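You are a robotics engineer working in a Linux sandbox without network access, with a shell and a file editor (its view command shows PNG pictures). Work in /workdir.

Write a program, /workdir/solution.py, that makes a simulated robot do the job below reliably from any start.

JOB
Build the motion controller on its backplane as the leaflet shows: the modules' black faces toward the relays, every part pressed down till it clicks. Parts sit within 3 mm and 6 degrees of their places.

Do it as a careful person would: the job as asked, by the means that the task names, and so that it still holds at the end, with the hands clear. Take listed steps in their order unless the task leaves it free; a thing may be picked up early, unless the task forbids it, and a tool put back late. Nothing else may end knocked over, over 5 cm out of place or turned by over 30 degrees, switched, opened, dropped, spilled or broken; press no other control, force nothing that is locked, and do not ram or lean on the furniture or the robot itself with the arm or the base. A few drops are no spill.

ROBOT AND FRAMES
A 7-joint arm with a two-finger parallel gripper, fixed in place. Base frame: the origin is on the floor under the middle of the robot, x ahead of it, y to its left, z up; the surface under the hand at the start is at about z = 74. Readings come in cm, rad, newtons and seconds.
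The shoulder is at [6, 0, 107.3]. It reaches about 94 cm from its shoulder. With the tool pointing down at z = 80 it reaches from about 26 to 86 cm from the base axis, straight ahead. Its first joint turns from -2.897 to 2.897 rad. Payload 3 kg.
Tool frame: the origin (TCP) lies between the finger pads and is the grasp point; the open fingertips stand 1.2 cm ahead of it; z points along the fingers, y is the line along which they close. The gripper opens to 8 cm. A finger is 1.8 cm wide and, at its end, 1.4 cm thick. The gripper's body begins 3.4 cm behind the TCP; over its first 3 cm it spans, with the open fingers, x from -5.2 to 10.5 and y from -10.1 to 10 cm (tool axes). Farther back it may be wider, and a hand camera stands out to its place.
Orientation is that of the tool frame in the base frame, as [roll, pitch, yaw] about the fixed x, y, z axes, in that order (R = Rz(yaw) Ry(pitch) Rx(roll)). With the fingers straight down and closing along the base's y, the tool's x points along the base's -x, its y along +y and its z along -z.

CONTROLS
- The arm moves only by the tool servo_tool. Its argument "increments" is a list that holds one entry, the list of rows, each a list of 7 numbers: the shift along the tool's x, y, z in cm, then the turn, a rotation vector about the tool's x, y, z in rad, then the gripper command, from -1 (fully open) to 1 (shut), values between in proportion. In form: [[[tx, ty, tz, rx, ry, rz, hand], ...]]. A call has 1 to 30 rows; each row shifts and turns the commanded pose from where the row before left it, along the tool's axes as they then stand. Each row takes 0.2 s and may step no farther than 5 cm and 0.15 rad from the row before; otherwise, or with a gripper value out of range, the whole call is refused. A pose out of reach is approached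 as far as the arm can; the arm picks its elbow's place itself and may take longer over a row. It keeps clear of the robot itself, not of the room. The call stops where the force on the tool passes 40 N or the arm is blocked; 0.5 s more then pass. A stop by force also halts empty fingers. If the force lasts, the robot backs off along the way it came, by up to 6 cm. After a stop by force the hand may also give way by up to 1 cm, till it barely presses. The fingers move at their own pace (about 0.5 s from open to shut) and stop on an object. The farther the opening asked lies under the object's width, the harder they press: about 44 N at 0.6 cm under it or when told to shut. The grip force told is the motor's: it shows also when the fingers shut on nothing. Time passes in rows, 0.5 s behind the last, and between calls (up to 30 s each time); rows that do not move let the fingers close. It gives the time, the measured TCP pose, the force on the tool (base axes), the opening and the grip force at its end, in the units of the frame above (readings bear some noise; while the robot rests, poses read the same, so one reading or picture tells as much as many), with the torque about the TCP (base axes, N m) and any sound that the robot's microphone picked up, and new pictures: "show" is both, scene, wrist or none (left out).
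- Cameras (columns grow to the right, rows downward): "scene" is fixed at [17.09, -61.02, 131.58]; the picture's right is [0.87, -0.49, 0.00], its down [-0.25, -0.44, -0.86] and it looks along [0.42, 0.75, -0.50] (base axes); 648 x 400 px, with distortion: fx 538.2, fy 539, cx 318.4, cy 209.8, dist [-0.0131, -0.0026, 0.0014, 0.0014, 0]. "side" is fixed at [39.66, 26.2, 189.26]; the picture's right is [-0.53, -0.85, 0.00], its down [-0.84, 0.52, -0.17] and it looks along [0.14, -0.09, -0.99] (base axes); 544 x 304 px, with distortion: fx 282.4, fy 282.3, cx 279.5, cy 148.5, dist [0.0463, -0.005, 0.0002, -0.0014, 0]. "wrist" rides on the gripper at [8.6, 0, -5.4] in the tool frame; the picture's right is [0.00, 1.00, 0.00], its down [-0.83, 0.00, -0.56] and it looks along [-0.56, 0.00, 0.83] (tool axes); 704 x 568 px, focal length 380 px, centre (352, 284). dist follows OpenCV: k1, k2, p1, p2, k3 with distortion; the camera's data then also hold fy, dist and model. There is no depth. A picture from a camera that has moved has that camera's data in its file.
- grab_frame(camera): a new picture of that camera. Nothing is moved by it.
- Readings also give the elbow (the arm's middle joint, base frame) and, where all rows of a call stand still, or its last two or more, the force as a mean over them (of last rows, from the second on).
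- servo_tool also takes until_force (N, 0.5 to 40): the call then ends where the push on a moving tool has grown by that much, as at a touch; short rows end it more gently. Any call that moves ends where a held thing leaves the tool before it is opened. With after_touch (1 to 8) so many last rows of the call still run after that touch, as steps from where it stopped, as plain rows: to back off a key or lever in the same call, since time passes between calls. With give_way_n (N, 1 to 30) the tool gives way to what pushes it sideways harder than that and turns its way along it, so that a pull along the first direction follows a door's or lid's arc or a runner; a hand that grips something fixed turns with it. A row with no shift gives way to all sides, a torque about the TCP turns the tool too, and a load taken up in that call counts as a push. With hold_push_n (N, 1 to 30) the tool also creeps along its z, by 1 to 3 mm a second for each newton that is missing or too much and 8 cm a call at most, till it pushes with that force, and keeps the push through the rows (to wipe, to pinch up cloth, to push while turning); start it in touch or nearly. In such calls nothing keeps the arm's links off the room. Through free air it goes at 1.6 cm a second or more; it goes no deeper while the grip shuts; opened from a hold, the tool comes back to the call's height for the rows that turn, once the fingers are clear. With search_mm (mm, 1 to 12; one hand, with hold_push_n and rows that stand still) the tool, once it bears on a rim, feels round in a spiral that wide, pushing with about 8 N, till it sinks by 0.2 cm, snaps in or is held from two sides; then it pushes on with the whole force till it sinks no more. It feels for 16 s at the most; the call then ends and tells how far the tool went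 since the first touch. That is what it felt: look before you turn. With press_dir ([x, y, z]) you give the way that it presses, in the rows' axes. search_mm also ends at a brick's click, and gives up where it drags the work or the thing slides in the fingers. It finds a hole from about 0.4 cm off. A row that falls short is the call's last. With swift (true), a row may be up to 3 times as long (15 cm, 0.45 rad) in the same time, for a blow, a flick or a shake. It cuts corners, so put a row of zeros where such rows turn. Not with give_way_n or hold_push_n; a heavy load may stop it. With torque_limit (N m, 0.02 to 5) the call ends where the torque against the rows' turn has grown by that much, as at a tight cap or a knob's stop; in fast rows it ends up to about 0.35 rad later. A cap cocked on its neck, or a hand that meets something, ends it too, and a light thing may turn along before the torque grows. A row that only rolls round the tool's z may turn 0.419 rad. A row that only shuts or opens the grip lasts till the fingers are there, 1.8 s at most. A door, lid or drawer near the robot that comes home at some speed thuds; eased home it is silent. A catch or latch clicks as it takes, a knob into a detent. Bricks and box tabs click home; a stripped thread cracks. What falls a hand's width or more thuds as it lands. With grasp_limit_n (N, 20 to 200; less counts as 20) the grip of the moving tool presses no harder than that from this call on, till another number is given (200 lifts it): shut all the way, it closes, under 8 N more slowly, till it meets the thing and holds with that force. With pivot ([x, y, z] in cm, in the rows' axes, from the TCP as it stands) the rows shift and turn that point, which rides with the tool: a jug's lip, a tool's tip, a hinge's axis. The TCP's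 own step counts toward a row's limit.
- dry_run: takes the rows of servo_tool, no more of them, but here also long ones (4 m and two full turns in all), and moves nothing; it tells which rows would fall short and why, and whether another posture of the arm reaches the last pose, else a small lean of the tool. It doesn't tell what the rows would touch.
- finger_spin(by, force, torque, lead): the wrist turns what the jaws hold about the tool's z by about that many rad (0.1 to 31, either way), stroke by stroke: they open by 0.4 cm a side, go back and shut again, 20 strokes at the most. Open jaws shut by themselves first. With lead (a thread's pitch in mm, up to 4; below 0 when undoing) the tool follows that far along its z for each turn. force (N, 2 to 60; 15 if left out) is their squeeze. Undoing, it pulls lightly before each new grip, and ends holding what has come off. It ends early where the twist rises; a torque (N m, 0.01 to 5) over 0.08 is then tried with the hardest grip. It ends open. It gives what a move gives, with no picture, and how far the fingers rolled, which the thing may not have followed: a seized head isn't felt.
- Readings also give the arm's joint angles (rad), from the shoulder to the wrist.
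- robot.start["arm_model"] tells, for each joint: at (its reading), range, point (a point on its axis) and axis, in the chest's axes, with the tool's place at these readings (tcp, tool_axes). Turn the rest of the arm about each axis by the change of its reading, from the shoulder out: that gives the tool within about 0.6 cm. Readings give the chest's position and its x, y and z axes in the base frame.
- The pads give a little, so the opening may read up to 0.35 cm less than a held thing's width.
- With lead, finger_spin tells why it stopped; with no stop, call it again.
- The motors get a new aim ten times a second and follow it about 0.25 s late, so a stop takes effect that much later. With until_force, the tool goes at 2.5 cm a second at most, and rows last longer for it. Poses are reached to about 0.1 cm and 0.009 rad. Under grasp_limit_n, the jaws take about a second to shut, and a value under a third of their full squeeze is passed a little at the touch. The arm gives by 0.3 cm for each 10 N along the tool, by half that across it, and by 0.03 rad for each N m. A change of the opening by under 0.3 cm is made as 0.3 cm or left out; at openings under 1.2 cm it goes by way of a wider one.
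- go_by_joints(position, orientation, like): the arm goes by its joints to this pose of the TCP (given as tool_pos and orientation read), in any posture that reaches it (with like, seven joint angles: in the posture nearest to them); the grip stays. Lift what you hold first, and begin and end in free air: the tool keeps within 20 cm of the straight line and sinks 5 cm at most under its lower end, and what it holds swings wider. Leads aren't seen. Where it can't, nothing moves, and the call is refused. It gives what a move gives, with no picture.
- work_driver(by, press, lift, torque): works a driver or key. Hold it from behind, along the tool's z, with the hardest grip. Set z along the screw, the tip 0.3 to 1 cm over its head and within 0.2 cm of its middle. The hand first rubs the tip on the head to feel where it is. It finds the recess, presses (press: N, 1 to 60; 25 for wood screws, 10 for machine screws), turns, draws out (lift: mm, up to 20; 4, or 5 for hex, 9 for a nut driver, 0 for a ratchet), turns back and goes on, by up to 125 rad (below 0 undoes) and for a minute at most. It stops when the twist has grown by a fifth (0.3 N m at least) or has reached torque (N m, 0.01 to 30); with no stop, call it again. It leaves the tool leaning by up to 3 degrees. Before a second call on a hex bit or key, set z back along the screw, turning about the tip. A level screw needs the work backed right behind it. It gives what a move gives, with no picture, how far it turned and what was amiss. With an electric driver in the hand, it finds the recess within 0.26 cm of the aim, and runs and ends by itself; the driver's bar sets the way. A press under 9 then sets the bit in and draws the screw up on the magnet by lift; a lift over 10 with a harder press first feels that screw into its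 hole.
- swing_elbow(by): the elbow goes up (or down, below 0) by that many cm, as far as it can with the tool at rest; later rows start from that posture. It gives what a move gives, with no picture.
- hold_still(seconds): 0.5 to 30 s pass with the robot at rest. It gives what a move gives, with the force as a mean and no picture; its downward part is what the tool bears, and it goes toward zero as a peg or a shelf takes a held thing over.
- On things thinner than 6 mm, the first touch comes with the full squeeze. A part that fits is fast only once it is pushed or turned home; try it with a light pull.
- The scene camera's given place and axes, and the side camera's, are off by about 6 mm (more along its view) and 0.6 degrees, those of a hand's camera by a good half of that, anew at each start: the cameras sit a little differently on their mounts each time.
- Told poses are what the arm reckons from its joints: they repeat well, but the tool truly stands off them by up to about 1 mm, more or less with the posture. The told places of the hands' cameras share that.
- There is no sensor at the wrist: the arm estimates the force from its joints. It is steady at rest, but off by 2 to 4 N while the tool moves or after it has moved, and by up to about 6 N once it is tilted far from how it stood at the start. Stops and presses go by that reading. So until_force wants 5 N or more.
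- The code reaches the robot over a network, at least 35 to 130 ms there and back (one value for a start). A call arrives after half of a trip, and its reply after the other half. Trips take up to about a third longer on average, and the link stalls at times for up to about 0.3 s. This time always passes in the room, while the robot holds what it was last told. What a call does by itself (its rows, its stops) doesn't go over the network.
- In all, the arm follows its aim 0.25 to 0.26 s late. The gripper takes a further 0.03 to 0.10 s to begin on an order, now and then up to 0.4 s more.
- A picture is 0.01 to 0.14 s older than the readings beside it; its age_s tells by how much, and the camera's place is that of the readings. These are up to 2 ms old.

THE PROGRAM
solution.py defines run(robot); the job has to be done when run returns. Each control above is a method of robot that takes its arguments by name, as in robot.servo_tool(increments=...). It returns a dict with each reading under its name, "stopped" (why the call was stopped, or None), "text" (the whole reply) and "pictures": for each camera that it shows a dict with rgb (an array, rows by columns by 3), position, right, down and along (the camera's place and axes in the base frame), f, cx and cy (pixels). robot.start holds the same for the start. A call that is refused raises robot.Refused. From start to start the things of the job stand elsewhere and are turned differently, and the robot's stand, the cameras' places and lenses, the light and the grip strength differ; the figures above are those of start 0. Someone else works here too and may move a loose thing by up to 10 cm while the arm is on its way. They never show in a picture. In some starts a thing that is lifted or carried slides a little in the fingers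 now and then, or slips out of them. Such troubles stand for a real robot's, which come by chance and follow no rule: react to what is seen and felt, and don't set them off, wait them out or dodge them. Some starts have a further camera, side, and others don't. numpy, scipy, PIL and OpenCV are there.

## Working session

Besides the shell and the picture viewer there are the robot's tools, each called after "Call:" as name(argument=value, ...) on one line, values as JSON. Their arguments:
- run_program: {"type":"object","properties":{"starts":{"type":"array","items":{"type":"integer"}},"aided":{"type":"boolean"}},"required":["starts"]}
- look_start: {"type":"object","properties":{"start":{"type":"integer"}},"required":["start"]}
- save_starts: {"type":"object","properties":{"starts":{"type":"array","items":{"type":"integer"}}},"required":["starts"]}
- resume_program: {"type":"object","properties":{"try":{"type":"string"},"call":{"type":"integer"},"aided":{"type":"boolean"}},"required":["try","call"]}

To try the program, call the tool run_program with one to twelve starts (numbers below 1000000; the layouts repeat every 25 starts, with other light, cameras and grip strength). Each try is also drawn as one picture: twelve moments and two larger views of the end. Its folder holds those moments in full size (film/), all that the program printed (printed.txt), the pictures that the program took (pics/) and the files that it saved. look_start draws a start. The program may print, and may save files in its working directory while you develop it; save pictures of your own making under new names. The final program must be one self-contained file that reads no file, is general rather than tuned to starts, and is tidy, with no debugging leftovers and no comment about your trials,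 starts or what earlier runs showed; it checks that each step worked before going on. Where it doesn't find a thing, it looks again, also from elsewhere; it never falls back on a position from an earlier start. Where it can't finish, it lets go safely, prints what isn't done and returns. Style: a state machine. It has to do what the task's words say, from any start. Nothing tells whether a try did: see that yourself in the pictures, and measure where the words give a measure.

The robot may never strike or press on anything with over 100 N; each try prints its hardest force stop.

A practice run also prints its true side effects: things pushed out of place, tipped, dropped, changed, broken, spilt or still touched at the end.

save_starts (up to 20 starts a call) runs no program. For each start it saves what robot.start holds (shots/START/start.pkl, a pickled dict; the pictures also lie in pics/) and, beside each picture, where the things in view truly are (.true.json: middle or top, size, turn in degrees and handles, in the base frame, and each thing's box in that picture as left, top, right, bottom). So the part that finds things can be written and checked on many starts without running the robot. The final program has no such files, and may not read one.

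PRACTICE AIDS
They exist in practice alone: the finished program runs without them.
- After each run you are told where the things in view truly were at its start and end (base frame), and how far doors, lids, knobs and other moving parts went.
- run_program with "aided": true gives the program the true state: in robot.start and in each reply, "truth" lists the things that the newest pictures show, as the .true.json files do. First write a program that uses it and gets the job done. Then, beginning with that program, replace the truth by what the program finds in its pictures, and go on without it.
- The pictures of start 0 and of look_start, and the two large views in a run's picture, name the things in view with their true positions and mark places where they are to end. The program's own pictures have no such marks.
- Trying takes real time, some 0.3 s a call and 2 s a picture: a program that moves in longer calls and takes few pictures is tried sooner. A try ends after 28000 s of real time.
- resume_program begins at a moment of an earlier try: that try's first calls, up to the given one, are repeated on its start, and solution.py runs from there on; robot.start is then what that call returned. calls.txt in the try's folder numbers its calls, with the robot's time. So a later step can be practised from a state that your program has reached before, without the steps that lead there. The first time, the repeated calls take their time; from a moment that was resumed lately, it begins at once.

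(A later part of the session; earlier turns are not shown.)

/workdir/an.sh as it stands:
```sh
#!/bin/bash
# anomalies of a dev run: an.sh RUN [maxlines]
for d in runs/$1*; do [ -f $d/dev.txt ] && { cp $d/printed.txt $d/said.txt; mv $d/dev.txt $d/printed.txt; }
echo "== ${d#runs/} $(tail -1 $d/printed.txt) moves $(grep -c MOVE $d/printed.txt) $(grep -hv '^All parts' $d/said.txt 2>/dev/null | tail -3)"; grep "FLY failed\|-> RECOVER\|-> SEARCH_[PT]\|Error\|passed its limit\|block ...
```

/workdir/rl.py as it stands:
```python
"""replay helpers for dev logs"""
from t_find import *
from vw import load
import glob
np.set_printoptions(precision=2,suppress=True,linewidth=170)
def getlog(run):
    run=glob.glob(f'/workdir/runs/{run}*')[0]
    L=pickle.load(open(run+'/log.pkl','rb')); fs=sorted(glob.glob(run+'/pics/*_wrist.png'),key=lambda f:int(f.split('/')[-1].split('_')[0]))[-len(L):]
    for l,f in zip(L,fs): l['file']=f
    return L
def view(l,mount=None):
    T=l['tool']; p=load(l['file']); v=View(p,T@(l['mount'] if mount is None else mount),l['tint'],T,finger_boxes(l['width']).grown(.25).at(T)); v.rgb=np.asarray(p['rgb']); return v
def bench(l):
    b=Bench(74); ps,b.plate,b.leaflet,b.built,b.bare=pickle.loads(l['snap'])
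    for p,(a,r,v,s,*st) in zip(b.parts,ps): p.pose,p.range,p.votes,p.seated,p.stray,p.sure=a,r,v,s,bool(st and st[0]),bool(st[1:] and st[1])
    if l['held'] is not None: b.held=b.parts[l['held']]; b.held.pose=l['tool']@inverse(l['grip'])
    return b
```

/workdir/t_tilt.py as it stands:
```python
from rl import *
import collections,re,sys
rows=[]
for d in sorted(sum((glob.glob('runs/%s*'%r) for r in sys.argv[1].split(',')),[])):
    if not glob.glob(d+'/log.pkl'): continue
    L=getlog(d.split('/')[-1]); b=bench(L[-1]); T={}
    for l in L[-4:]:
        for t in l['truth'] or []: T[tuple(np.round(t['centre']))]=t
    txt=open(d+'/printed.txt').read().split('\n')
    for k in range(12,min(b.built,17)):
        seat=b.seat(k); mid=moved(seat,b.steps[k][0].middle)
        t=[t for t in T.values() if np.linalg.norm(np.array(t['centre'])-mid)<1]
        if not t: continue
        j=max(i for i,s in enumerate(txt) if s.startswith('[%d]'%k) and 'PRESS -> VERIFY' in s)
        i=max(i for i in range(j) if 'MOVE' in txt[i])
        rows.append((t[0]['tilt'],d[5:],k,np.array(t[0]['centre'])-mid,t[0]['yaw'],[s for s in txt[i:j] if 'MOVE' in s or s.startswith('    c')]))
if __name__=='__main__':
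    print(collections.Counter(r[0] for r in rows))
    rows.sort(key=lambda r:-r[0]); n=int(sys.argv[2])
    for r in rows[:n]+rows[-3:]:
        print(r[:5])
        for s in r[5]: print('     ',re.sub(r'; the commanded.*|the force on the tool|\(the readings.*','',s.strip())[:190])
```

Call:
run_program(starts=[160,161,162,163,164,165,166,167,168,169,170,171], aided=true)

```text
start 160: the program ran to its end; ended at 1596 s after 796 calls; force stops 0; side effects: none; picture: runs/031_start160/film.png
truly, at the start (base frame, cm): supply module middle [65.4, -12.2, 75.9], turned -76.0 degrees; processor module middle [59.3, 3.1, 76.2], turned 90.0 degrees; input module middle [68.9, -3.1, 75.2], turned -4.0 degrees; output module middle [36.7, -66.0, 75.2], turned 86.0 degrees; safety module middle [40.0, -32.4, 75.2], turned 60.0 degrees; axis module middle [62.6, -64.8, 75.5], turned -108.0 degrees; terminal block middle [42.9, -8.5, 74.7], turned -24.0 degrees; memory block middle [70.6, -26.7, 74.7], turned 98.0 degrees; terminal block middle [50.9, -9.9, 74.7], turned -166.0 degrees; terminal block middle [69.7, -31.5, 74.7], turned -102.0 degrees; terminal block middle [51.2, -60.1, 74.7], turned -116.0 degrees; terminal block middle [68.6, -46.8, 74.7], turned -166.0 degrees; plug-in relay middle [33.9, -10.2, 75.1], turned 19.0 degrees; plug-in relay middle [52.1, 9.7, 75.1], turned -49.0 degrees; plug-in relay middle [40.0, -19.9, 75.1], turned -159.0 degrees; fuse carrier middle [54.6, -71.2, 74.7], turned 156.0 degrees
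truly, at the end (base frame, cm): supply module middle [58.7, -23.2, 78.2], turned -90.0 degrees; processor module middle [58.7, -28.3, 78.2], turned -90.0 degrees; input module middle [58.7, -32.7, 78.2], turned -90.0 degrees; output module middle [58.7, -36.1, 78.2], turned -90.0 degrees; safety module middle [58.7, -39.5, 78.2], turned -90.0 degrees; axis module middle [58.7, -43.2, 78.2], turned -90.0 degrees; terminal block middle [58.7, -23.2, 82.0], turned -90.0 degrees; memory block middle [58.7, -28.3, 82.0], turned -91.0 degrees; terminal block middle [58.7, -32.7, 82.0], turned -91.0 degrees; terminal block middle [58.7, -36.1, 82.0], turned 90.0 degrees; terminal block middle [58.7, -39.5, 82.0], turned 90.0 degrees; terminal block middle [58.7, -43.2, 82.0], turned -90.0 degrees; plug-in relay middle [50.7, -27.6, 77.0], turned -90.0 degrees; plug-in relay middle [50.7, -23.0, 77.0], turned -90.0 degrees; plug-in relay middle [50.7, -32.2, 77.0], turned -90.0 degrees; fuse carrier middle [50.7, -42.8, 76.3], turned -90.0 degrees
All parts are in their seats.

start 161: the program ran to its end; ended at 1694 s after 834 calls; force stops 0; side effects: none; picture: runs/031_start161/film.png
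truly, at the start (base frame, cm): supply module middle [38.8, 20.0, 75.9], turned -133.0 degrees; processor module middle [77.4, 35.9, 76.2], turned -29.0 degrees; input module middle [55.9, 52.0, 75.2], turned -141.0 degrees; output module middle [45.4, -20.7, 75.2], turned 101.0 degrees; safety module middle [51.8, -10.8, 75.2], turned 108.0 degrees; axis module middle [57.5, -19.4, 75.5], turned -7.0 degrees; terminal block middle [67.0, -5.0, 74.7], turned -175.0 degrees; memory block middle [67.8, 29.0, 74.7], turned -157.0 degrees; terminal block middle [64.7, 57.7, 74.7], turned 45.0 degrees; terminal block middle [58.9, -8.2, 74.7], turned -152.0 degrees; terminal block middle [68.4, 12.8, 74.7], turned 172.0 degrees; terminal block middle [40.3, 7.6, 74.7], turned 37.0 degrees; plug-in relay middle [50.0, 41.7, 75.1], turned -174.0 degrees; plug-in relay middle [65.1, 37.1, 75.1], turned -79.0 degrees; plug-in relay middle [67.0, 21.8, 75.1], turned -118.0 degrees; fuse carrier middle [42.7, -11.4, 74.7], turned -124.0 degrees
truly, at the end (base frame, cm): supply module middle [58.7, 21.8, 78.2], turned -90.0 degrees; processor module middle [58.7, 16.7, 78.2], turned -90.0 degrees; input module middle [58.7, 12.3, 78.2], turned -90.0 degrees; output module middle [58.7, 8.9, 78.2], turned -90.0 degrees; safety module middle [58.7, 5.5, 78.2], turned -90.0 degrees; axis module middle [58.7, 1.8, 78.2], turned -90.0 degrees; terminal block middle [58.7, 21.8, 82.0], turned -90.0 degrees; memory block middle [58.7, 16.7, 82.0], turned -91.0 degrees; terminal block middle [58.7, 12.3, 82.0], turned -90.0 degrees; terminal block middle [58.7, 8.9, 82.0], turned 90.0 degrees; terminal block middle [58.7, 5.5, 82.0], turned 90.0 degrees; terminal block middle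 [58.7, 1.8, 82.0], turned -90.0 degrees; plug-in relay middle [50.7, 17.4, 77.0], turned 90.0 degrees; plug-in relay middle [50.7, 12.8, 77.0], turned -90.0 degrees; plug-in relay middle [50.7, 22.0, 77.0], turned -91.0 degrees; fuse carrier middle [50.7, 6.8, 76.3], turned 90.0 degrees
All parts are in their seats.

start 162: the program ran to its end; ended at 1783 s after 879 calls; force stops 0; side effects: none; picture: runs/031_start162/film.png
truly, at the start (base frame, cm): supply module middle [39.5, 15.7, 75.9], turned 86.0 degrees; processor module middle [74.0, 51.8, 76.2], turned -109.0 degrees; input module middle [62.9, 48.4, 75.2], turned -139.0 degrees; output module middle [73.9, 13.7, 75.2], turned -90.0 degrees; safety module middle [41.4, -5.8, 75.2], turned 53.0 degrees; axis module middle [51.2, -1.4, 75.5], turned -58.0 degrees; terminal block middle [46.6, 18.6, 74.7], turned 129.0 degrees; memory block middle [76.1, 29.3, 74.7], turned 150.0 degrees; terminal block middle [48.7, 46.5, 74.7], turned 7.0 degrees; terminal block middle [68.1, -23.4, 74.7], turned -55.0 degrees; terminal block middle [58.8, -20.1, 74.7], turned -49.0 degrees; terminal block middle [71.2, -8.2, 74.7], turned 93.0 degrees; plug-in relay middle [66.4, 37.9, 75.1], turned -52.0 degrees; plug-in relay middle [76.4, 35.3, 75.1], turned 42.0 degrees; plug-in relay middle [38.5, 30.3, 75.1], turned 92.0 degrees; fuse carrier middle [50.5, 7.6, 74.7], turned 67.0 degrees
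truly, at the end (base frame, cm): supply module middle [63.7, 26.8, 78.2], turned -90.0 degrees; processor module middle [63.7, 21.7, 78.2], turned -90.0 degrees; input module middle [63.7, 17.3, 78.2], turned -90.0 degrees; output module middle [63.7, 13.9, 78.2], turned -90.0 degrees; safety module middle [63.7, 10.5, 78.2], turned -90.0 degrees; axis module middle [63.7, 6.8, 78.2], turned -90.0 degrees; terminal block middle [63.7, 26.8, 82.0], turned -91.0 degrees; memory block middle [63.7, 21.7, 82.0], turned -90.0 degrees; terminal block middle [63.7, 17.3, 82.0], turned -90.0 degrees; terminal block middle [63.7, 13.9, 82.0], turned -90.0 degrees; terminal block middle [63.7, 10.5, 82.0], turned -90.0 degrees; terminal block middle [63.7, 6.8, 82.0], turned -90.0 degrees; plug-in relay middle [55.7, 22.4, 77.0], turned -90.0 degrees; plug-in relay middle [55.7, 17.8, 77.0], turned -90.0 degrees; plug-in relay middle [55.7, 27.0, 77.0], turned -90.0 degrees; fuse carrier middle [55.7, 7.2, 76.3], turned -90.0 degrees
All parts are in their seats.

start 163: the program ran to its end; ended at 1631 s after 786 calls; force stops 0; side effects: none; picture: runs/031_start163/film.png
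truly, at the start (base frame, cm): supply module middle [58.4, 29.9, 75.9], turned 9.0 degrees; processor module middle [39.3, 29.2, 76.2], turned -90.0 degrees; input module middle [59.4, 43.5, 75.2], turned -147.0 degrees; output module middle [81.3, -20.6, 75.2], turned -6.0 degrees; safety module middle [70.4, 26.1, 75.2], turned -5.0 degrees; axis module middle [61.0, -16.7, 75.5], turned 72.0 degrees; terminal block middle [79.8, 34.1, 74.7], turned -82.0 degrees; memory block middle [70.3, 40.2, 74.7], turned 155.0 degrees; terminal block middle [51.3, 35.0, 74.7], turned -25.0 degrees; terminal block middle [34.3, 12.1, 74.7], turned -89.0 degrees; terminal block middle [50.1, -17.5, 74.7], turned 143.0 degrees; terminal block middle [68.5, -13.4, 74.7], turned 47.0 degrees; plug-in relay middle [69.1, 9.8, 76.1], turned 163.0 degrees; plug-in relay middle [69.3, 17.4, 75.1], turned -91.0 degrees; plug-in relay middle [44.7, 39.9, 75.1], turned 25.0 degrees; fuse carrier middle [41.9, 4.6, 74.7], turned 151.0 degrees
truly, at the end (base frame, cm): supply module middle [58.7, 21.8, 78.2], turned -90.0 degrees; processor module middle [58.7, 16.7, 78.2], turned -90.0 degrees; input module middle [58.7, 12.3, 78.2], turned -91.0 degrees; output module middle [58.7, 8.9, 78.2], turned -90.0 degrees; safety module middle [58.7, 5.5, 78.2], turned -90.0 degrees; axis module middle [58.7, 1.8, 78.2], turned -90.0 degrees; terminal block middle [58.7, 21.8, 82.0], turned -90.0 degrees; memory block middle [58.7, 16.7, 82.0], turned -90.0 degrees; terminal block middle [58.7, 12.3, 82.0], turned -90.0 degrees; terminal block middle [58.7, 8.9, 82.0], turned 89.0 degrees; terminal block middle [58.7, 5.5, 82.0], turned -90.0 degrees; terminal block middle [58.7, 1.8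, 82.0], turned -90.0 degrees; plug-in relay middle [50.7, 12.8, 77.0], turned 90.0 degrees; plug-in relay middle [50.7, 22.0, 77.0], turned -90.0 degrees; plug-in relay middle [50.7, 17.4, 77.0], turned -90.0 degrees; fuse carrier middle [50.7, 6.8, 76.3], turned -90.0 degrees
All parts are in their seats.

start 164: the program ran to its end; ended at 1848 s after 908 calls; force stops 0; side effects: none; picture: runs/031_start164/film.png
truly, at the start (base frame, cm): supply module middle [71.9, 40.9, 75.9], turned -62.0 degrees; processor module middle [68.4, 28.0, 76.2], turned -105.0 degrees; input module middle [59.1, 23.7, 75.2], turned -109.0 degrees; output module middle [34.3, -6.5, 75.2], turned 73.0 degrees; safety module middle [67.3, -20.6, 75.2], turned 149.0 degrees; axis module middle [54.8, -22.4, 75.5], turned 67.0 degrees; terminal block middle [71.6, 8.8, 74.7], turned 146.0 degrees; memory block middle [71.2, -0.1, 74.7], turned -97.0 degrees; terminal block middle [54.0, 48.1, 74.7], turned 169.0 degrees; terminal block middle [65.9, -32.6, 74.7], turned -65.0 degrees; terminal block middle [45.2, -21.6, 74.7], turned 29.0 degrees; terminal block middle [72.1, -13.0, 74.7], turned 15.0 degrees; plug-in relay middle [39.6, 12.3, 75.1], turned 73.0 degrees; plug-in relay middle [41.4, 20.7, 75.1], turned 40.0 degrees; plug-in relay middle [39.7, 2.9, 75.1], turned -164.0 degrees; fuse carrier middle [75.5, -38.6, 74.7], turned 138.0 degrees
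truly, at the end (base frame, cm): supply module middle [58.7, 11.8, 78.2], turned -90.0 degrees; processor module middle [58.7, 6.7, 78.2], turned -90.0 degrees; input module middle [58.7, 2.3, 78.2], turned -90.0 degrees; output module middle [58.7, -1.1, 78.2], turned -90.0 degrees; safety module middle [58.7, -4.5, 78.2], turned -90.0 degrees; axis module middle [58.7, -8.2, 78.2], turned -90.0 degrees; terminal block middle [58.7, 11.8, 82.0], turned -90.0 degrees; memory block middle [58.7, 6.7, 82.0], turned 90.0 degrees; terminal block middle [58.7, 2.3, 82.0], turned -90.0 degrees; terminal block middle [58.7, -1.1, 82.0], turned -90.0 degrees; terminal block middle [58.7, -4.5, 82.0], turned -90.0 degrees; terminal block middle [58.7, -8.2, 82.0], turned -90.0 degrees; plug-in relay middle [50.7, 2.8, 77.0], turned -90.0 degrees; plug-in relay middle [50.7, 12.0, 77.0], turned 90.0 degrees; plug-in relay middle [50.7, 7.4, 77.0], turned 90.0 degrees; fuse carrier middle [50.7, -7.8, 76.3], turned -90.0 degrees
All parts are in their seats.

start 165: the program ran to its end; ended at 1907 s after 927 calls; force stops 1, the hardest at 40 N; side effects: none; picture: runs/031_start165/film.png
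truly, at the start (base frame, cm): supply module middle [70.5, -29.2, 75.9], turned 92.0 degrees; processor module middle [68.6, 5.8, 76.2], turned 88.0 degrees; input module middle [38.3, 4.1, 75.2], turned 3.0 degrees; output module middle [33.6, -27.3, 75.2], turned 147.0 degrees; safety module middle [69.0, -50.8, 75.2], turned 151.0 degrees; axis module middle [57.4, -44.4, 75.5], turned -145.0 degrees; terminal block middle [67.7, -21.5, 74.7], turned -92.0 degrees; memory block middle [70.4, -13.2, 74.7], turned 57.0 degrees; terminal block middle [54.2, 17.8, 74.7], turned 98.0 degrees; terminal block middle [35.1, -36.7, 74.7], turned -60.0 degrees; terminal block middle [37.0, -44.2, 74.7], turned 169.0 degrees; terminal block middle [60.1, -52.2, 74.7], turned -148.0 degrees; plug-in relay middle [43.7, -30.8, 75.1], turned -179.0 degrees; plug-in relay middle [47.7, -2.7, 75.1], turned 152.0 degrees; plug-in relay middle [56.1, -0.5, 75.1], turned 1.0 degrees; fuse carrier middle [45.4, -46.3, 74.7], turned -1.0 degrees
truly, at the end (base frame, cm): supply module middle [58.7, -13.2, 78.2], turned -90.0 degrees; processor module middle [58.7, -18.3, 78.2], turned -90.0 degrees; input module middle [58.7, -22.7, 78.2], turned -90.0 degrees; output module middle [58.7, -26.1, 78.2], turned -90.0 degrees; safety module middle [58.7, -29.5, 78.2], turned -90.0 degrees; axis module middle [58.7, -33.2, 78.2], turned -90.0 degrees; terminal block middle [58.7, -13.2, 82.0], turned -90.0 degrees; memory block middle [58.7, -18.3, 82.0], turned -90.0 degrees; terminal block middle [58.7, -22.7, 82.0], turned -90.0 degrees; terminal block middle [58.7, -26.1, 82.0], turned -90.0 degrees; terminal block middle [58.7, -29.5, 82.0], turned -90.0 degrees; terminal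 block middle [58.7, -33.2, 82.0], turned -90.0 degrees; plug-in relay middle [50.7, -17.5, 77.0], turned -90.0 degrees; plug-in relay middle [50.7, -22.2, 77.0], turned -90.0 degrees; plug-in relay middle [50.7, -13.0, 77.0], turned 90.0 degrees; fuse carrier middle [50.7, -32.8, 76.3], turned -90.0 degrees
All parts are in their seats.

start 166: the program ran to its end; ended at 1814 s after 883 calls; force stops 0; side effects: none; picture: runs/031_start166/film.png
truly, at the start (base frame, cm): supply module middle [73.4, 10.9, 75.9], turned -82.0 degrees; processor module middle [56.4, 7.0, 76.2], turned 38.0 degrees; input module middle [46.6, 19.6, 75.2], turned 102.0 degrees; output module middle [46.9, -19.9, 75.2], turned 66.0 degrees; safety module middle [56.2, -46.0, 75.2], turned -97.0 degrees; axis module middle [76.5, -35.3, 75.5], turned -59.0 degrees; terminal block middle [77.8, 1.1, 74.7], turned 16.0 degrees; memory block middle [41.8, -11.0, 74.7], turned -37.0 degrees; terminal block middle [76.1, -8.9, 74.7], turned 141.0 degrees; terminal block middle [58.8, -1.3, 74.7], turned 20.0 degrees; terminal block middle [65.2, -59.8, 74.7], turned 120.0 degrees; terminal block middle [69.9, -43.5, 74.7], turned -75.0 degrees; plug-in relay middle [53.5, -36.6, 75.1], turned 81.0 degrees; plug-in relay middle [74.4, -16.4, 75.1], turned 168.0 degrees; plug-in relay middle [60.5, 17.0, 75.1], turned 40.0 degrees; fuse carrier middle [74.5, -21.9, 74.7], turned 49.0 degrees
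truly, at the end (base frame, cm): supply module middle [63.7, -8.2, 78.2], turned -90.0 degrees; processor module middle [63.7, -13.3, 78.2], turned -90.0 degrees; input module middle [63.7, -17.7, 78.2], turned -90.0 degrees; output module middle [63.7, -21.1, 78.2], turned -90.0 degrees; safety module middle [63.7, -24.5, 78.2], turned -90.0 degrees; axis module middle [63.7, -28.2, 78.2], turned -90.0 degrees; terminal block middle [63.7, -8.2, 82.0], turned -89.0 degrees; memory block middle [63.7, -13.3, 82.0], turned -89.0 degrees; terminal block middle [63.7, -17.7, 82.0], turned -89.0 degrees; terminal block middle [63.7, -21.1, 82.0], turned -90.0 degrees; terminal block middle [63.7, -24.5, 82.0], turned -90.0 degrees; terminal block middle [63.7, -28.2, 82.0], turned -90.0 degrees; plug-in relay middle [55.7, -12.6, 77.0], turned -90.0 degrees; plug-in relay middle [55.7, -17.2, 77.0], turned -90.0 degrees; plug-in relay middle [55.7, -8.0, 77.0], turned 90.0 degrees; fuse carrier middle [55.7, -27.8, 76.3], turned -90.0 degrees
All parts are in their seats.

start 167: the program ran to its end; ended at 1605 s after 785 calls; force stops 0; side effects: none; picture: runs/031_start167/film.png
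truly, at the start (base frame, cm): supply module middle [71.2, 35.0, 75.9], turned -1.0 degrees; processor module middle [74.4, 19.1, 76.2], turned -110.0 degrees; input module middle [59.8, 47.5, 75.2], turned 34.0 degrees; output module middle [49.8, -11.2, 75.2], turned -20.0 degrees; safety module middle [43.6, 5.2, 75.2], turned 144.0 degrees; axis module middle [72.9, -17.5, 75.5], turned -121.0 degrees; terminal block middle [56.6, 29.8, 74.7], turned -139.0 degrees; memory block middle [43.5, 20.3, 74.7], turned 36.0 degrees; terminal block middle [50.6, 39.1, 74.7], turned 121.0 degrees; terminal block middle [77.2, -1.0, 74.7], turned -60.0 degrees; terminal block middle [75.9, -6.5, 74.7], turned -114.0 degrees; terminal block middle [63.1, -15.9, 74.7], turned 34.0 degrees; plug-in relay middle [77.7, 28.7, 75.1], turned -1.0 degrees; plug-in relay middle [69.9, 26.9, 75.1], turned 148.0 degrees; plug-in relay middle [50.3, 12.6, 75.1], turned 109.0 degrees; fuse carrier middle [56.7, -25.8, 74.7], turned -52.0 degrees
truly, at the end (base frame, cm): supply module middle [63.7, 16.8, 78.2], turned -90.0 degrees; processor module middle [63.7, 11.7, 78.2], turned -90.0 degrees; input module middle [63.7, 7.3, 78.2], turned -90.0 degrees; output module middle [63.7, 3.9, 78.2], turned -90.0 degrees; safety module middle [63.7, 0.5, 78.2], turned -90.0 degrees; axis module middle [63.7, -3.2, 78.2], turned -90.0 degrees; terminal block middle [63.7, 16.8, 82.0], turned 89.0 degrees; memory block middle [63.7, 11.7, 82.0], turned 90.0 degrees; terminal block middle [63.7, 7.3, 82.0], turned 90.0 degrees; terminal block middle [63.7, 3.9, 82.0], turned -91.0 degrees; terminal block middle [63.7, 0.5, 82.0], turned -90.0 degrees; terminal block middle [63.7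, -3.2, 82.0], turned 90.0 degrees; plug-in relay middle [55.7, 12.4, 77.0], turned -90.0 degrees; plug-in relay middle [55.7, 17.0, 76.9], turned -90.0 degrees; plug-in relay middle [55.7, 7.8, 77.0], turned -90.0 degrees; fuse carrier middle [55.7, 1.8, 76.3], turned 90.0 degrees
All parts are in their seats.

start 168: the program ran to its end; ended at 1734 s after 830 calls; force stops 0; side effects: none; picture: runs/031_start168/film.png
truly, at the start (base frame, cm): supply module middle [63.2, 52.4, 75.9], turned 98.0 degrees; processor module middle [50.1, 17.7, 76.2], turned -133.0 degrees; input module middle [60.8, 64.4, 75.2], turned -49.0 degrees; output module middle [67.7, -9.4, 75.2], turned -156.0 degrees; safety module middle [66.3, -18.9, 75.2], turned -33.0 degrees; axis module middle [45.7, 3.2, 75.5], turned 26.0 degrees; terminal block middle [79.2, 10.4, 74.7], turned 14.0 degrees; memory block middle [79.5, 16.7, 74.7], turned 43.0 degrees; terminal block middle [77.4, 25.5, 74.7], turned -67.0 degrees; terminal block middle [68.4, -0.8, 74.7], turned 9.0 degrees; terminal block middle [90.2, -13.7, 74.7], turned 82.0 degrees; terminal block middle [78.8, -13.6, 74.7], turned 93.0 degrees; plug-in relay middle [57.6, 42.3, 75.1], turned -112.0 degrees; plug-in relay middle [80.6, 37.7, 75.1], turned 82.0 degrees; plug-in relay middle [47.5, 34.6, 75.1], turned 65.0 degrees; fuse carrier middle [49.7, -7.1, 74.7], turned 46.0 degrees
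truly, at the end (base frame, cm): supply module middle [68.7, 31.8, 78.2], turned -90.0 degrees; processor module middle [68.7, 26.7, 78.2], turned -90.0 degrees; input module middle [68.7, 22.3, 78.2], turned -90.0 degrees; output module middle [68.7, 18.9, 78.2], turned -90.0 degrees; safety module middle [68.7, 15.5, 78.2], turned -90.0 degrees; axis module middle [68.7, 11.8, 78.2], turned -90.0 degrees; terminal block middle [68.7, 31.8, 82.0], turned 90.0 degrees; memory block middle [68.7, 26.7, 82.0], turned -90.0 degrees; terminal block middle [68.7, 22.3, 82.0], turned -90.0 degrees; terminal block middle [68.7, 18.9, 82.0], turned -90.0 degrees; terminal block middle [68.7, 15.5, 82.0], turned 90.0 degrees; terminal block middle [68.7, 11.8, 82.0], turned 90.0 degrees; plug-in relay middle [60.7, 27.4, 77.0], turned -90.0 degrees; plug-in relay middle [60.7, 22.8, 77.0], turned -90.0 degrees; plug-in relay middle [60.7, 32.0, 77.0], turned -90.0 degrees; fuse carrier middle [60.7, 12.2, 76.3], turned -90.0 degrees
All parts are in their seats.

start 169: the program ran to its end; ended at 1593 s after 815 calls; force stops 0; side effects: none; picture: runs/031_start169/film.png
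truly, at the start (base frame, cm): supply module middle [44.2, 56.5, 75.9], turned -19.0 degrees; processor module middle [48.7, 24.2, 76.2], turned 39.0 degrees; input module middle [23.8, 65.4, 75.2], turned -8.0 degrees; output module middle [62.3, 8.1, 75.2], turned -178.0 degrees; safety module middle [76.4, 12.7, 75.2], turned -114.0 degrees; axis module middle [82.9, 19.4, 75.5], turned -25.0 degrees; terminal block middle [43.4, 67.3, 74.7], turned -50.0 degrees; memory block middle [61.6, 55.5, 74.7], turned -12.0 degrees; terminal block middle [41.8, 43.1, 74.7], turned 76.0 degrees; terminal block middle [92.3, 11.5, 74.7], turned 88.0 degrees; terminal block middle [73.4, 38.7, 74.7], turned -99.0 degrees; terminal block middle [82.2, 32.4, 74.7], turned 96.0 degrees; plug-in relay middle [55.9, 19.7, 75.1], turned -13.0 degrees; plug-in relay middle [20.3, 43.4, 75.1], turned 42.0 degrees; plug-in relay middle [38.6, 37.0, 75.1], turned 29.0 degrees; fuse carrier middle [74.6, 21.7, 74.7], turned -45.0 degrees
truly, at the end (base frame, cm): supply module middle [54.4, 42.8, 78.2], turned -45.0 degrees; processor module middle [58.0, 39.2, 78.2], turned -45.0 degrees; input module middle [61.1, 36.1, 78.2], turned -45.0 degrees; output module middle [63.5, 33.7, 78.2], turned -45.0 degrees; safety module middle [65.9, 31.3, 78.2], turned -44.0 degrees; axis module middle [68.5, 28.7, 78.2], turned -45.0 degrees; terminal block middle [54.4, 42.8, 82.0], turned -45.0 degrees; memory block middle [58.0, 39.2, 82.0], turned -45.0 degrees; terminal block middle [61.1, 36.1, 82.0], turned -45.0 degrees; terminal block middle [63.5, 33.7, 82.0], turned -45.0 degrees; terminal block middle [65.9, 31.3, 82.0], turned -44.0 degrees; terminal block middle [68.5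, 28.7, 82.0], turned -45.0 degrees; plug-in relay middle [55.1, 30.8, 77.0], turned -45.0 degrees; plug-in relay middle [48.5, 37.3, 77.0], turned -45.0 degrees; plug-in relay middle [51.8, 34.0, 77.0], turned -45.0 degrees; fuse carrier middle [59.3, 26.5, 76.3], turned -45.0 degrees
All parts are in their seats.

start 170: the program ran to its end; ended at 1661 s after 812 calls; force stops 0; side effects: none; picture: runs/031_start170/film.png
truly, at the start (base frame, cm): supply module middle [74.2, 20.4, 75.9], turned 91.0 degrees; processor module middle [57.4, 49.7, 76.2], turned -143.0 degrees; input module middle [43.7, 41.1, 75.2], turned 126.0 degrees; output module middle [66.6, -22.0, 75.2], turned -45.0 degrees; safety module middle [54.5, -18.0, 75.2], turned -128.0 degrees; axis module middle [63.1, -8.1, 75.5], turned 110.0 degrees; terminal block middle [65.8, 37.0, 74.7], turned -128.0 degrees; memory block middle [54.4, 36.9, 74.7], turned 101.0 degrees; terminal block middle [44.4, 22.4, 74.7], turned 68.0 degrees; terminal block middle [75.1, -15.5, 74.7], turned 18.0 degrees; terminal block middle [76.4, 11.6, 74.7], turned -122.0 degrees; terminal block middle [48.0, -0.3, 74.7], turned 20.0 degrees; plug-in relay middle [44.2, 58.6, 75.1], turned 70.0 degrees; plug-in relay middle [38.7, 17.6, 75.1], turned 109.0 degrees; plug-in relay middle [72.7, 39.6, 75.1], turned -13.0 degrees; fuse carrier middle [41.0, -9.7, 74.7], turned -71.0 degrees
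truly, at the end (base frame, cm): supply module middle [63.7, 26.8, 78.2], turned -90.0 degrees; processor module middle [63.7, 21.7, 78.2], turned -90.0 degrees; input module middle [63.7, 17.3, 78.2], turned -90.0 degrees; output module middle [63.7, 13.9, 78.2], turned -90.0 degrees; safety module middle [63.7, 10.5, 78.2], turned -90.0 degrees; axis module middle [63.7, 6.8, 78.2], turned -90.0 degrees; terminal block middle [63.7, 26.8, 82.0], turned -90.0 degrees; memory block middle [63.7, 21.7, 82.0], turned -90.0 degrees; terminal block middle [63.7, 17.3, 82.0], turned 90.0 degrees; terminal block middle [63.7, 13.9, 82.0], turned -90.0 degrees; terminal block middle [63.7, 10.5, 82.0], turned 90.0 degrees; terminal block middle [63.7, 6.8, 82.0], turned 90.0 degrees; plug-in relay middle [55.7, 17.8, 77.0], turned 90.0 degrees; plug-in relay middle [55.7, 27.0, 77.0], turned -90.0 degrees; plug-in relay middle [55.7, 22.4, 77.0], turned -90.0 degrees; fuse carrier middle [55.7, 11.8, 76.3], turned -90.0 degrees
All parts are in their seats.

start 171: the program ran to its end; ended at 1868 s after 901 calls; force stops 1, the hardest at 40 N; side effects: none; picture: runs/031_start171/film.png
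truly, at the start (base frame, cm): supply module middle [43.5, 18.5, 75.9], turned 113.0 degrees; processor module middle [60.6, 42.0, 76.2], turned 138.0 degrees; input module middle [75.4, 15.3, 75.2], turned -15.0 degrees; output module middle [84.3, -3.7, 75.2], turned 139.0 degrees; safety module middle [64.0, -10.2, 75.2], turned -38.0 degrees; axis module middle [63.4, -21.8, 75.5], turned -171.0 degrees; terminal block middle [36.2, 34.2, 74.7], turned 93.0 degrees; memory block middle [56.8, 54.0, 74.7], turned 109.0 degrees; terminal block middle [73.1, 28.9, 74.7], turned 1.0 degrees; terminal block middle [77.0, -14.9, 74.7], turned -59.0 degrees; terminal block middle [33.1, -1.6, 74.7], turned -102.0 degrees; terminal block middle [51.5, -4.2, 74.7], turned -171.0 degrees; plug-in relay middle [45.9, 35.4, 75.1], turned 138.0 degrees; plug-in relay middle [70.5, 37.2, 75.1], turned 52.0 degrees; plug-in relay middle [71.2, 49.9, 75.1], turned 74.0 degrees; fuse carrier middle [45.1, 7.6, 74.7], turned 102.0 degrees
truly, at the end (base frame, cm): supply module middle [63.7, 26.8, 78.2], turned -90.0 degrees; processor module middle [63.7, 21.7, 78.2], turned -90.0 degrees; input module middle [63.7, 17.3, 78.2], turned -90.0 degrees; output module middle [63.7, 13.9, 78.2], turned -91.0 degrees; safety module middle [63.7, 10.5, 78.2], turned -90.0 degrees; axis module middle [63.7, 6.8, 78.2], turned -90.0 degrees; terminal block middle [63.7, 26.8, 82.0], turned -90.0 degrees; memory block middle [63.7, 21.7, 82.0], turned -90.0 degrees; terminal block middle [63.7, 17.3, 82.0], turned -90.0 degrees; terminal block middle [63.7, 13.9, 82.0], turned 90.0 degrees; terminal block middle [63.7, 10.5, 82.0], turned -90.0 degrees; terminal block middle [63.7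, 6.8, 82.0], turned -90.0 degrees; plug-in relay middle [55.7, 27.0, 76.9], turned -90.0 degrees; plug-in relay middle [55.7, 22.4, 76.9], turned 90.0 degrees; plug-in relay middle [55.7, 17.8, 77.0], turned -91.0 degrees; fuse carrier middle [55.7, 11.8, 76.3], turned -90.0 degrees
All parts are in their seats.
```

```bash
cd /workdir; ./an.sh 031 8 | cut -c1-170; grep -h "TILT" runs/031*/printed.txt | sort | uniq -c; echo; grep -c "snap" runs/031*/printed.txt | tr '\n' ' '; echo; grep -h "until_force': 28" runs/031*/printed.txt | grep -c snap;  grep "until_force': 28" runs/031*/printed.txt | grep -v snap | cut -c1-170; echo; grep "hold_push" runs/031*/printed.txt | cut -c1-200
```

```text
== 031_start160 RESULT built 17  sim 1596 real 898 MB 243 moves 44 
[0] t=108 c=45 APPROACH -> CHOOSE
== 031_start161 RESULT built 17  sim 1694 real 971 MB 246 moves 48 
[7] t=776 c=361 APPROACH -> CHOOSE
== 031_start162 RESULT built 17  sim 1783 real 996 MB 262 moves 47 
[0] t=93 c=38 SEARCH_NEAR -> SEARCH_PLATE
[0] t=116 c=47 SEARCH_PLATE -> SEARCH_TABLE
[1] t=254 c=112 GRASP -> RECOVER
== 031_start163 RESULT built 17  sim 1631 real 936 MB 254 moves 44 
== 031_start164 RESULT built 17  sim 1848 real 1015 MB 315 moves 53 
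[1] t=239 c=112 APPROACH -> CHOOSE
[3] t=380 c=180 APPROACH -> CHOOSE
[5] t=607 c=291 ALIGN -> RECOVER
[5] t=618 c=297 SEARCH_NEAR -> SEARCH_PLATE
 MOVE axis module STRAY [58.89 -8.62 79.58] [0. 0. 1.] tilt -23 roll -20 skew 0 open 7.8 merit 0.93 -> [ 65.51 -19.99 74.02]
[5] t=689 c=328 ALIGN -> RECOVER
== 031_start165 RESULT built 17  sim 1907 real 1041 MB 273 moves 52 
[0] t=157 c=66 SET_DOWN -> RECOVER
[5] t=786 c=373 ALIGN -> RECOVER
[5] t=792 c=377 SEARCH_NEAR -> SEARCH_PLATE
 c797 {'until_force': 28} [50.67, -17.62, 78.94] F [-1.2, 0.8, 0.1] w 2.11 snap  9:  passed its limit at 40 N 
== 031_start166 RESULT built 17  sim 1813 real 1023 MB 249 moves 50 
[2] t=282 c=130 SET_DOWN -> RECOVER
[5] t=580 c=272 SET_DOWN -> RECOVER
[8] t=883 c=419 APPROACH -> CHOOSE
[13] t=1427 c=686 SET_DOWN -> RECOVER
[14] t=1515 c=733 SET_DOWN -> RECOVER
== 031_start167 RESULT built 17  sim 1605 real 914 MB 244 moves 45 
[14] t=1316 c=639 CHOOSE -> CHOOSE
 MOVE relay STRAY [50.23 12.7 75.2 ] [1. 0. 0.] tilt 10 roll -1 skew 0 open 5.1 merit 0.90 -> [46.77 21.1 75.17]
== 031_start168 RESULT built 17  sim 1734 real 971 MB 246 moves 48 
[2] t=297 c=132 APPROACH -> CHOOSE
[2] t=341 c=151 APPROACH -> CHOOSE
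[10] t=1110 c=521 CHOOSE -> CHOOSE
 MOVE yellow term STRAY [ 90.24 -13.7 74.76] [-1. -0. -0.] tilt 40 roll 0 skew 42 open 5.3 merit -0.35 -> [ 68.15 -18.8 74.72]
[14] t=1485 c=707 CHOOSE -> CHOOSE
 MOVE relay STRAY [80.6 37.69 75.03] [1. 0. 0.] tilt -20 roll -0 skew 0 open 5.1 merit 0.85 -> [48.47 47.81 75.12]
== 031_start169 RESULT built 17  sim 1593 real 906 MB 245 moves 47 
== 031_start170 RESULT built 17  sim 1660 real 937 MB 246 moves 47 
== 031_start171 RESULT built 17  sim 1868 real 1038 MB 307 moves 49 
[1] t=229 c=107 ALIGN -> RECOVER
[1] t=238 c=113 SEARCH_NEAR -> SEARCH_PLATE
 MOVE processor module STRAY [56.76 26.95 78.28] [0. 1. 0.] tilt -5 roll -0 skew 0 open 8.0 merit 1.23 -> [52.41 45.5 76.68]
[1] t=322 c=148 SET_DOWN -> RECOVER
[1] t=332 c=155 SEARCH_NEAR -> SEARCH_PLATE
 MOVE processor module STRAY [54.38 48.69 76.66] [0. 1. 0.] tilt -0 roll -0 skew 0 open 6.8 merit 1.30 -> [49.67 46.62 76.68]
[1] t=413 c=190 SET_DOWN -> RECOVER
[1] t=419 c=194 SEARCH_NEAR -> SEARCH_PLATE
     72     TILT block 0 clicks 1
     10     TILT carrier 0 clicks 1
      2     TILT carrier 1 clicks 1
     72     TILT module 0 clicks 1
     33     TILT relay 0 clicks 1
      1     TILT relay 1 clicks 1
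      1     TILT relay 2 clicks 1
      1     TILT relay 3 clicks 1

runs/031_start160/printed.txt:17 runs/031_start161/printed.txt:17 runs/031_start162/printed.txt:17 runs/031_start163/printed.txt:17 runs/031_start164/printed.txt:17 runs/031_start165/printed.txt:17 runs/031_start166/printed.txt:17 runs/031_start167/printed.txt:17 runs/031_start168/printed.txt:17 runs/031_start169/printed.txt:17 runs/031_start170/printed.txt:17 runs/031_start171/printed.txt:17 
184
runs/031_start161/printed.txt:    c554 {'until_force': 28} [58.74, 5.45, 84.16] F [0.3, -0.5, 4.7] w 3.3   stopped in row 9: the force on the tool changed by as much as w
runs/031_start163/printed.txt:    c569 {'until_force': 28} [58.71, 1.84, 84.14] F [1.2, 1.5, 2.3] w 3.3   stopped in row 10: the force on the tool changed by as much as w
runs/031_start164/printed.txt:    c475 {'until_force': 28} [58.79, 6.66, 84.2] F [-0.4, 0.7, 1.1] w 1.91   stopped in row 10: the force on the tool changed by as much as 
runs/031_start164/printed.txt:    c658 {'until_force': 28} [58.77, -8.18, 84.26] F [-4.1, 3.0, 6.8] w 3.31   stopped in row 10: the force on the tool changed by as much a
runs/031_start164/printed.txt:    c858 {'until_force': 28} [50.72, -3.17, 79.03] F [-3.3, 2.4, 1.8] w 1.31   stopped in row 9: the force on the tool changed by as much as
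runs/031_start165/printed.txt:    c519 {'until_force': 28} [58.73, -18.37, 84.3] F [-1.4, 1.8, 2.9] w 1.9   stopped in row 10: the force on the tool changed by as much as
runs/031_start166/printed.txt:    c362 {'until_force': 28} [63.68, -8.26, 84.18] F [-2.3, -3.1, 4.0] w 3.31   stopped in row 10: the force on the tool changed by as much 
runs/031_start166/printed.txt:    c557 {'until_force': 28} [63.66, -24.5, 84.2] F [-1.2, -0.4, 4.6] w 3.31   stopped in row 10: the force on the tool changed by as much a
runs/031_start167/printed.txt:    c367 {'until_force': 28} [63.68, 11.85, 84.31] F [-2.3, 1.7, 4.6] w 1.89   stopped in row 10: the force on the tool changed by as much a
runs/031_start167/printed.txt:    c460 {'until_force': 28} [63.67, 4.01, 84.12] F [-2.3, -0.3, 1.6] w 3.32   stopped in row 10: the force on the tool changed by as much a
runs/031_start167/printed.txt:    c542 {'until_force': 28} [63.73, -3.14, 84.22] F [-2.1, -1.1, 2.3] w 3.29   stopped in row 11: the force on the tool changed by as much 
runs/031_start168/printed.txt:    c117 {'until_force': 28} [68.75, 26.75, 80.16] F [-10.2, -4.4, 22.3] w 5.38   
runs/031_start168/printed.txt:    c239 {'until_force': 28} [68.72, 18.95, 81.15] F [-0.5, -0.9, 2.7] w 5.38   stopped in row 11: the force on the tool changed by as much 
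runs/031_start169/printed.txt:    c190 {'until_force': 28} [63.47, 33.7, 80.12] F [-6.0, -3.2, 19.9] w 5.35   
runs/031_start169/printed.txt:    c803 {'until_force': 28} [62.52, 23.32, 78.91] F [-2.9, -1.5, 4.7] w 1.32   stopped in row 10: the force on the tool changed by as much 
runs/031_start170/printed.txt:    c392 {'until_force': 28} [63.72, 21.76, 84.02] F [-0.4, 1.9, -0.8] w 1.92   stopped in row 11: the force on the tool changed by as much 
runs/031_start170/printed.txt:    c578 {'until_force': 28} [63.74, 6.75, 84.09] F [-1.0, 0.0, 3.1] w 3.3   stopped in row 10: the force on the tool changed by as much as 
runs/031_start170/printed.txt:    c799 {'until_force': 28} [55.66, 7.14, 78.85] F [-2.0, -0.6, 3.6] w 1.32   stopped in row 9: the force on the tool changed by as much as

runs/031_start161/printed.txt:    c555 {'hold_push_n': 30, 'search_mm': 3} [58.68, 5.51, 83.44] F [0.6, -1.0, 2.7] w 3.3 snap [-0.05, 0.02, -0.7] stopped in row 5: it sank and bears again, or is held 
runs/031_start163/printed.txt:    c570 {'hold_push_n': 30, 'search_mm': 3} [58.7, 1.84, 83.46] F [2.9, 0.2, 0.1] w 3.3 snap [-0.02, 0.01, -0.69] stopped in row 5: it sank and bears again, or is held f
runs/031_start164/printed.txt:    c476 {'hold_push_n': 30, 'search_mm': 3} [58.71, 6.6, 83.48] F [-1.5, 1.0, 5.0] w 1.91 snap [-0.07, -0.08, -0.73] stopped in row 5: it sank and bears again, or is hel
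runs/031_start164/printed.txt:    c659 {'hold_push_n': 30, 'search_mm': 3} [58.69, -8.14, 83.55] F [-3.0, 1.2, 2.3] w 3.31 snap [-0.05, 0.06, -0.7] stopped in row 5: it sank and bears again, or is hel
runs/031_start164/printed.txt:    c859 {'hold_push_n': 30, 'search_mm': 3} [50.7, -3.17, 78.05] F [-2.8, 1.7, 3.2] w 1.31 snap [0.0, 0.0, -0.73] stopped in row 5: it sank and bears again, or is held f
runs/031_start165/printed.txt:    c520 {'hold_push_n': 30, 'search_mm': 3} [58.71, -18.24, 83.51] F [1.6, 1.0, -0.2] w 1.9 snap [-0.03, 0.12, -0.78] stopped in row 5: it sank and bears again, or is he
runs/031_start166/printed.txt:    c363 {'hold_push_n': 30, 'search_mm': 3} [63.67, -8.27, 83.5] F [0.5, -2.2, 3.0] w 3.31 snap [-0.02, 0.0, -0.11] stopped in row 5: it sank and bears again, or is held
runs/031_start166/printed.txt:    c558 {'hold_push_n': 30, 'search_mm': 3} [63.68, -24.41, 83.43] F [-1.7, -1.0, 3.2] w 3.31 snap [0.02, 0.09, -0.76] stopped in row 5: it sank and bears again, or is h
runs/031_start167/printed.txt:    c368 {'hold_push_n': 30, 'search_mm': 3} [63.63, 11.86, 83.56] F [-1.3, 3.0, 2.5] w 1.89 snap [-0.05, 0.02, -0.73] stopped in row 5: it sank and bears again, or is he
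runs/031_start167/printed.txt:    c461 {'hold_push_n': 30, 'search_mm': 3} [63.65, 4.01, 83.44] F [-0.2, -0.4, 0.6] w 3.32 snap [-0.04, 0.02, -0.7] stopped in row 5: it sank and bears again, or is hel
runs/031_start167/printed.txt:    c543 {'hold_push_n': 30, 'search_mm': 3} [63.67, -3.19, 83.49] F [-3.1, 0.6, 1.0] w 3.29 snap [-0.05, -0.06, -0.73] stopped in row 5: it sank and bears again, or is h
runs/031_start168/printed.txt:    c118 {'hold_push_n': 30} [68.7, 26.7, 80.09] F [-12.6, -6.3, 29.2] w 5.38 snap  
runs/031_start168/printed.txt:    c240 {'hold_push_n': 30, 'search_mm': 3} [68.69, 18.89, 80.01] F [-0.2, 0.1, 2.3] w 5.38 snap [-0.04, -0.04, -1.16] stopped in row 5: it sank and bears again, or is h
runs/031_start169/printed.txt:    c191 {'hold_push_n': 30} [63.47, 33.71, 80.04] F [-10.6, -5.2, 28.7] w 5.35 snap  
runs/031_start169/printed.txt:    c804 {'hold_push_n': 30, 'search_mm': 3} [62.5, 23.31, 77.92] F [1.6, 1.0, 2.6] w 1.32 snap [-0.02, 0.01, -0.89] stopped in row 5: it sank and bears again, or is held
runs/031_start170/printed.txt:    c393 {'hold_push_n': 30, 'search_mm': 3} [63.76, 21.78, 83.5] F [-5.0, 0.0, -0.1] w 1.92 snap [0.0, 0.04, -0.11] stopped in row 5: it sank and bears again, or is held
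runs/031_start170/printed.txt:    c579 {'hold_push_n': 30, 'search_mm': 3} [63.71, 6.73, 83.4] F [0.2, 0.7, 2.8] w 3.3 snap [-0.06, -0.03, -0.71] stopped in row 5: it sank and bears again, or is held 
runs/031_start170/printed.txt:    c800 {'hold_push_n': 30, 'search_mm': 3} [55.65, 7.12, 77.84] F [0.0, 0.1, 1.1] w 1.32 snap [-0.03, 0.0, -1.02] stopped in row 5: it sank and bears again, or is held 
runs/031_start171/printed.txt:    c333 {'hold_push_n': 30, 'search_mm': 3} [63.69, 14.02, 82.29] F [1.9, 0.8, -0.3] w 5.31 snap [-0.08, 0.13, -0.31] stopped in row 5: it sank and bears again, or is he
runs/031_start171/printed.txt:    c811 {'hold_push_n': 30, 'search_mm': 3} [55.63, 17.76, 79.16] F [0.4, -0.3, 1.2] w 2.12 snap [-0.11, -0.02, -0.55] stopped in row 5: it sank and bears again, or is h
```

```bash
cd /workdir && export OMP_NUM_THREADS=1 OPENBLAS_NUM_THREADS=1; ./py t_tilt.py 031 4 | head -32 | cut -c1-200; grep -B12 -A3 "c333 " runs/031_start171/printed.txt | cut -c1-170
```

```text
Counter({0: 43, 1: 3, 3: 1, 2: 1})
(3, '031_start165', 13, array([-0.  ,  0.13, -0.03]), -90.0)
      MOVE relay SEAT [ 41.48 -39.02  76.13] [0. 0. 1.] tilt 0 roll 0 skew 0 open 4.6 merit 1.42 -> [ 50.7  -17.63  74.98]
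      c789 {'until_force': 9} [41.44, -38.96, 78.12] F [1.4, 0.0, -1.4] w 4.64
      c793 {'until_force': 7} [50.73, -17.72, 80.21] F [2.7, 0.6, -1.6] w 2.11
      c796 {'until_force': 7} [50.66, -17.65, 79.59] F [0.0, 0.3, -0.2] w 2.11   stopped in row 6:  changed by as much as was asked
      c797 {'until_force': 28} [50.67, -17.62, 78.94] F [-1.2, 0.8, 0.1] w 2.11 snap  stopped in row 9:  passed its limit at 40 N 
(2, '031_start171', 14, array([-0.04,  0.06,  0.07]), -91.0)
      MOVE relay SEAT [52.57 42.94 76.03] [0. 0. 1.] tilt 0 roll 0 skew 0 open 4.6 merit 1.47 -> [55.74 17.74 74.88]
      c802 {'until_force': 9} [52.82, 42.97, 77.84] F [0.3, -0.9, -0.1] w 4.64
      c807 {'until_force': 7} [55.69, 17.71, 80.07] F [1.3, -0.3, 1.0] w 2.12
      c810 {'until_force': 7} [55.74, 17.77, 79.79] F [0.6, 0.3, 3.3] w 2.12   stopped in row 5:  changed by as much as was asked
      c811 {'hold_push_n': 30, 'search_mm': 3} [55.63, 17.76, 79.16] F [0.4, -0.3, 1.2] w 2.12 snap [-0.11, -0.02, -0.55] stopped in row 5: it sank and bears again, or is held from two sides
(1, '031_start160', 16, array([ 0.02, -0.02, -0.  ]), -90.0)
      MOVE fuse carrier SEAT [ 39.47 -54.98  75.5 ] [0. 0. 1.] tilt 0 roll 0 skew 0 open 3.8 merit 1.55 -> [ 50.68 -42.78  74.75]
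      c774 {'until_force': 9} [39.38, -55.24, 77.02] F [-0.2, 0.0, 0.7] w 3.82
      c779 {'until_force': 7} [50.72, -42.75, 79.56] F [1.0, 1.9, 0.6] w 1.33
      c782 {'until_force': 7} [50.71, -42.79, 78.87] F [0.8, 1.1, 1.6] w 1.33   stopped in row 7:  changed by as much as was asked
      c783 {'until_force': 28} [50.66, -42.82, 77.82] F [-6.5, 6.3, 20.1] w 1.33 snap
(1, '031_start161', 14, array([0.03, 0.05, 0.07]), -90.0)
      MOVE relay SEAT [53.46 41.95 76.03] [0. 0. 1.] tilt 0 roll 0 skew 0 open 4.6 merit 1.40 -> [50.67 12.75 74.88]
      c727 {'until_force': 9} [53.54, 42.01, 78.01] F [1.6, -0.7, 0.9] w 4.65
      c732 {'until_force': 7} [50.61, 12.73, 80.17] F [1.9, 0.9, -0.3] w 2.12
      c735 {'until_force': 7} [50.67, 12.73, 79.58] F [-1.4, -1.9, 1.6] w 2.12   stopped in row 5:  changed by as much as was asked
      c736 {'until_force': 28} [50.68, 12.76, 78.83] F [0.8, -1.1, 0.2] w 2.12 snap  stopped in row 10:  changed by as much as was asked
(0, '031_start171', 12, array([-0.05,  0.06, -0.03]), -90.0)
      MOVE relay SEAT [50.57 44.94 76.03] [0. 0. 1.] tilt 0 roll 0 skew 0 open 4.6 merit 1.76 -> [55.75 26.94 74.88]
      c716 {'until_force': 9} [50.72, 45.02, 77.08] F [1.2, 0.6, 1.5] w 4.64
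      c721 {'until_force': 7} [55.73, 26.94, 79.22] F [0.5, 0.8, 0.8] w 2.15
      c722 {'until_force': 7} [55.77, 26.98, 78.54] F [0.5, 0.0, 2.6] w 2.15   stopped in row 7:  changed by as much as was asked
      c723 {'until_force': 28} [55.78, 27.0, 77.89] F [-6.1, -2.2, 26.9] w 2.15 snap
(0, '031_start171', 13, array([-0.04,  0.06, -0.03]), 90.0)
[3] t=685 c=317 GRASP -> SET_DOWN (0.0s)
    c320 {'until_force': 5} [74.39, -5.64, 77.77] F [-0.7, 0.8, 2.7] w 5.37   stopped in row 10: the force on the tool changed by as much as was asked; the commanded pose
[3] t=697 c=321 SET_DOWN -> CHOOSE (0.0s)
[3] t=697 c=321 CHOOSE -> APPROACH (0.2s)
  MOVE output module SEAT [74.51 -5.09 77.33] [0. 0. 1.] tilt 0 roll 0 skew 0 open 7.8 merit 1.82 -> [63.73 13.83 74.78]
    pic 78 APPROACH
[3] t=700 c=324 APPROACH -> GRASP (0.4s)
    c326 {'until_force': 9} [74.57, -5.1, 79.15] F [1.3, 1.2, 1.0] w 7.77   
[3] t=708 c=329 GRASP -> ALIGN (0.0s)
    c331 {'until_force': 7} [63.75, 13.89, 82.61] F [-0.2, 1.1, 1.7] w 5.31   stopped in row 15: the force on the tool changed by as much as was asked; the commanded pose
[3] t=714 c=331 ALIGN -> PRESS (0.0s)
    c332 {'until_force': 7} [63.76, 13.89, 82.61] F [-1.0, 1.3, 2.1] w 5.31   stopped in row 3: the force on the tool changed by as much as was asked; the commanded pose 
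    c333 {'hold_push_n': 30, 'search_mm': 3} [63.69, 14.02, 82.29] F [1.9, 0.8, -0.3] w 5.31 snap [-0.08, 0.13, -0.31] stopped in row 5: it sank and bears again, or is he
[3] t=732 c=334 PRESS -> VERIFY (0.0s)
    pic 79 VERIFY
    TILT module 0 clicks 1
```

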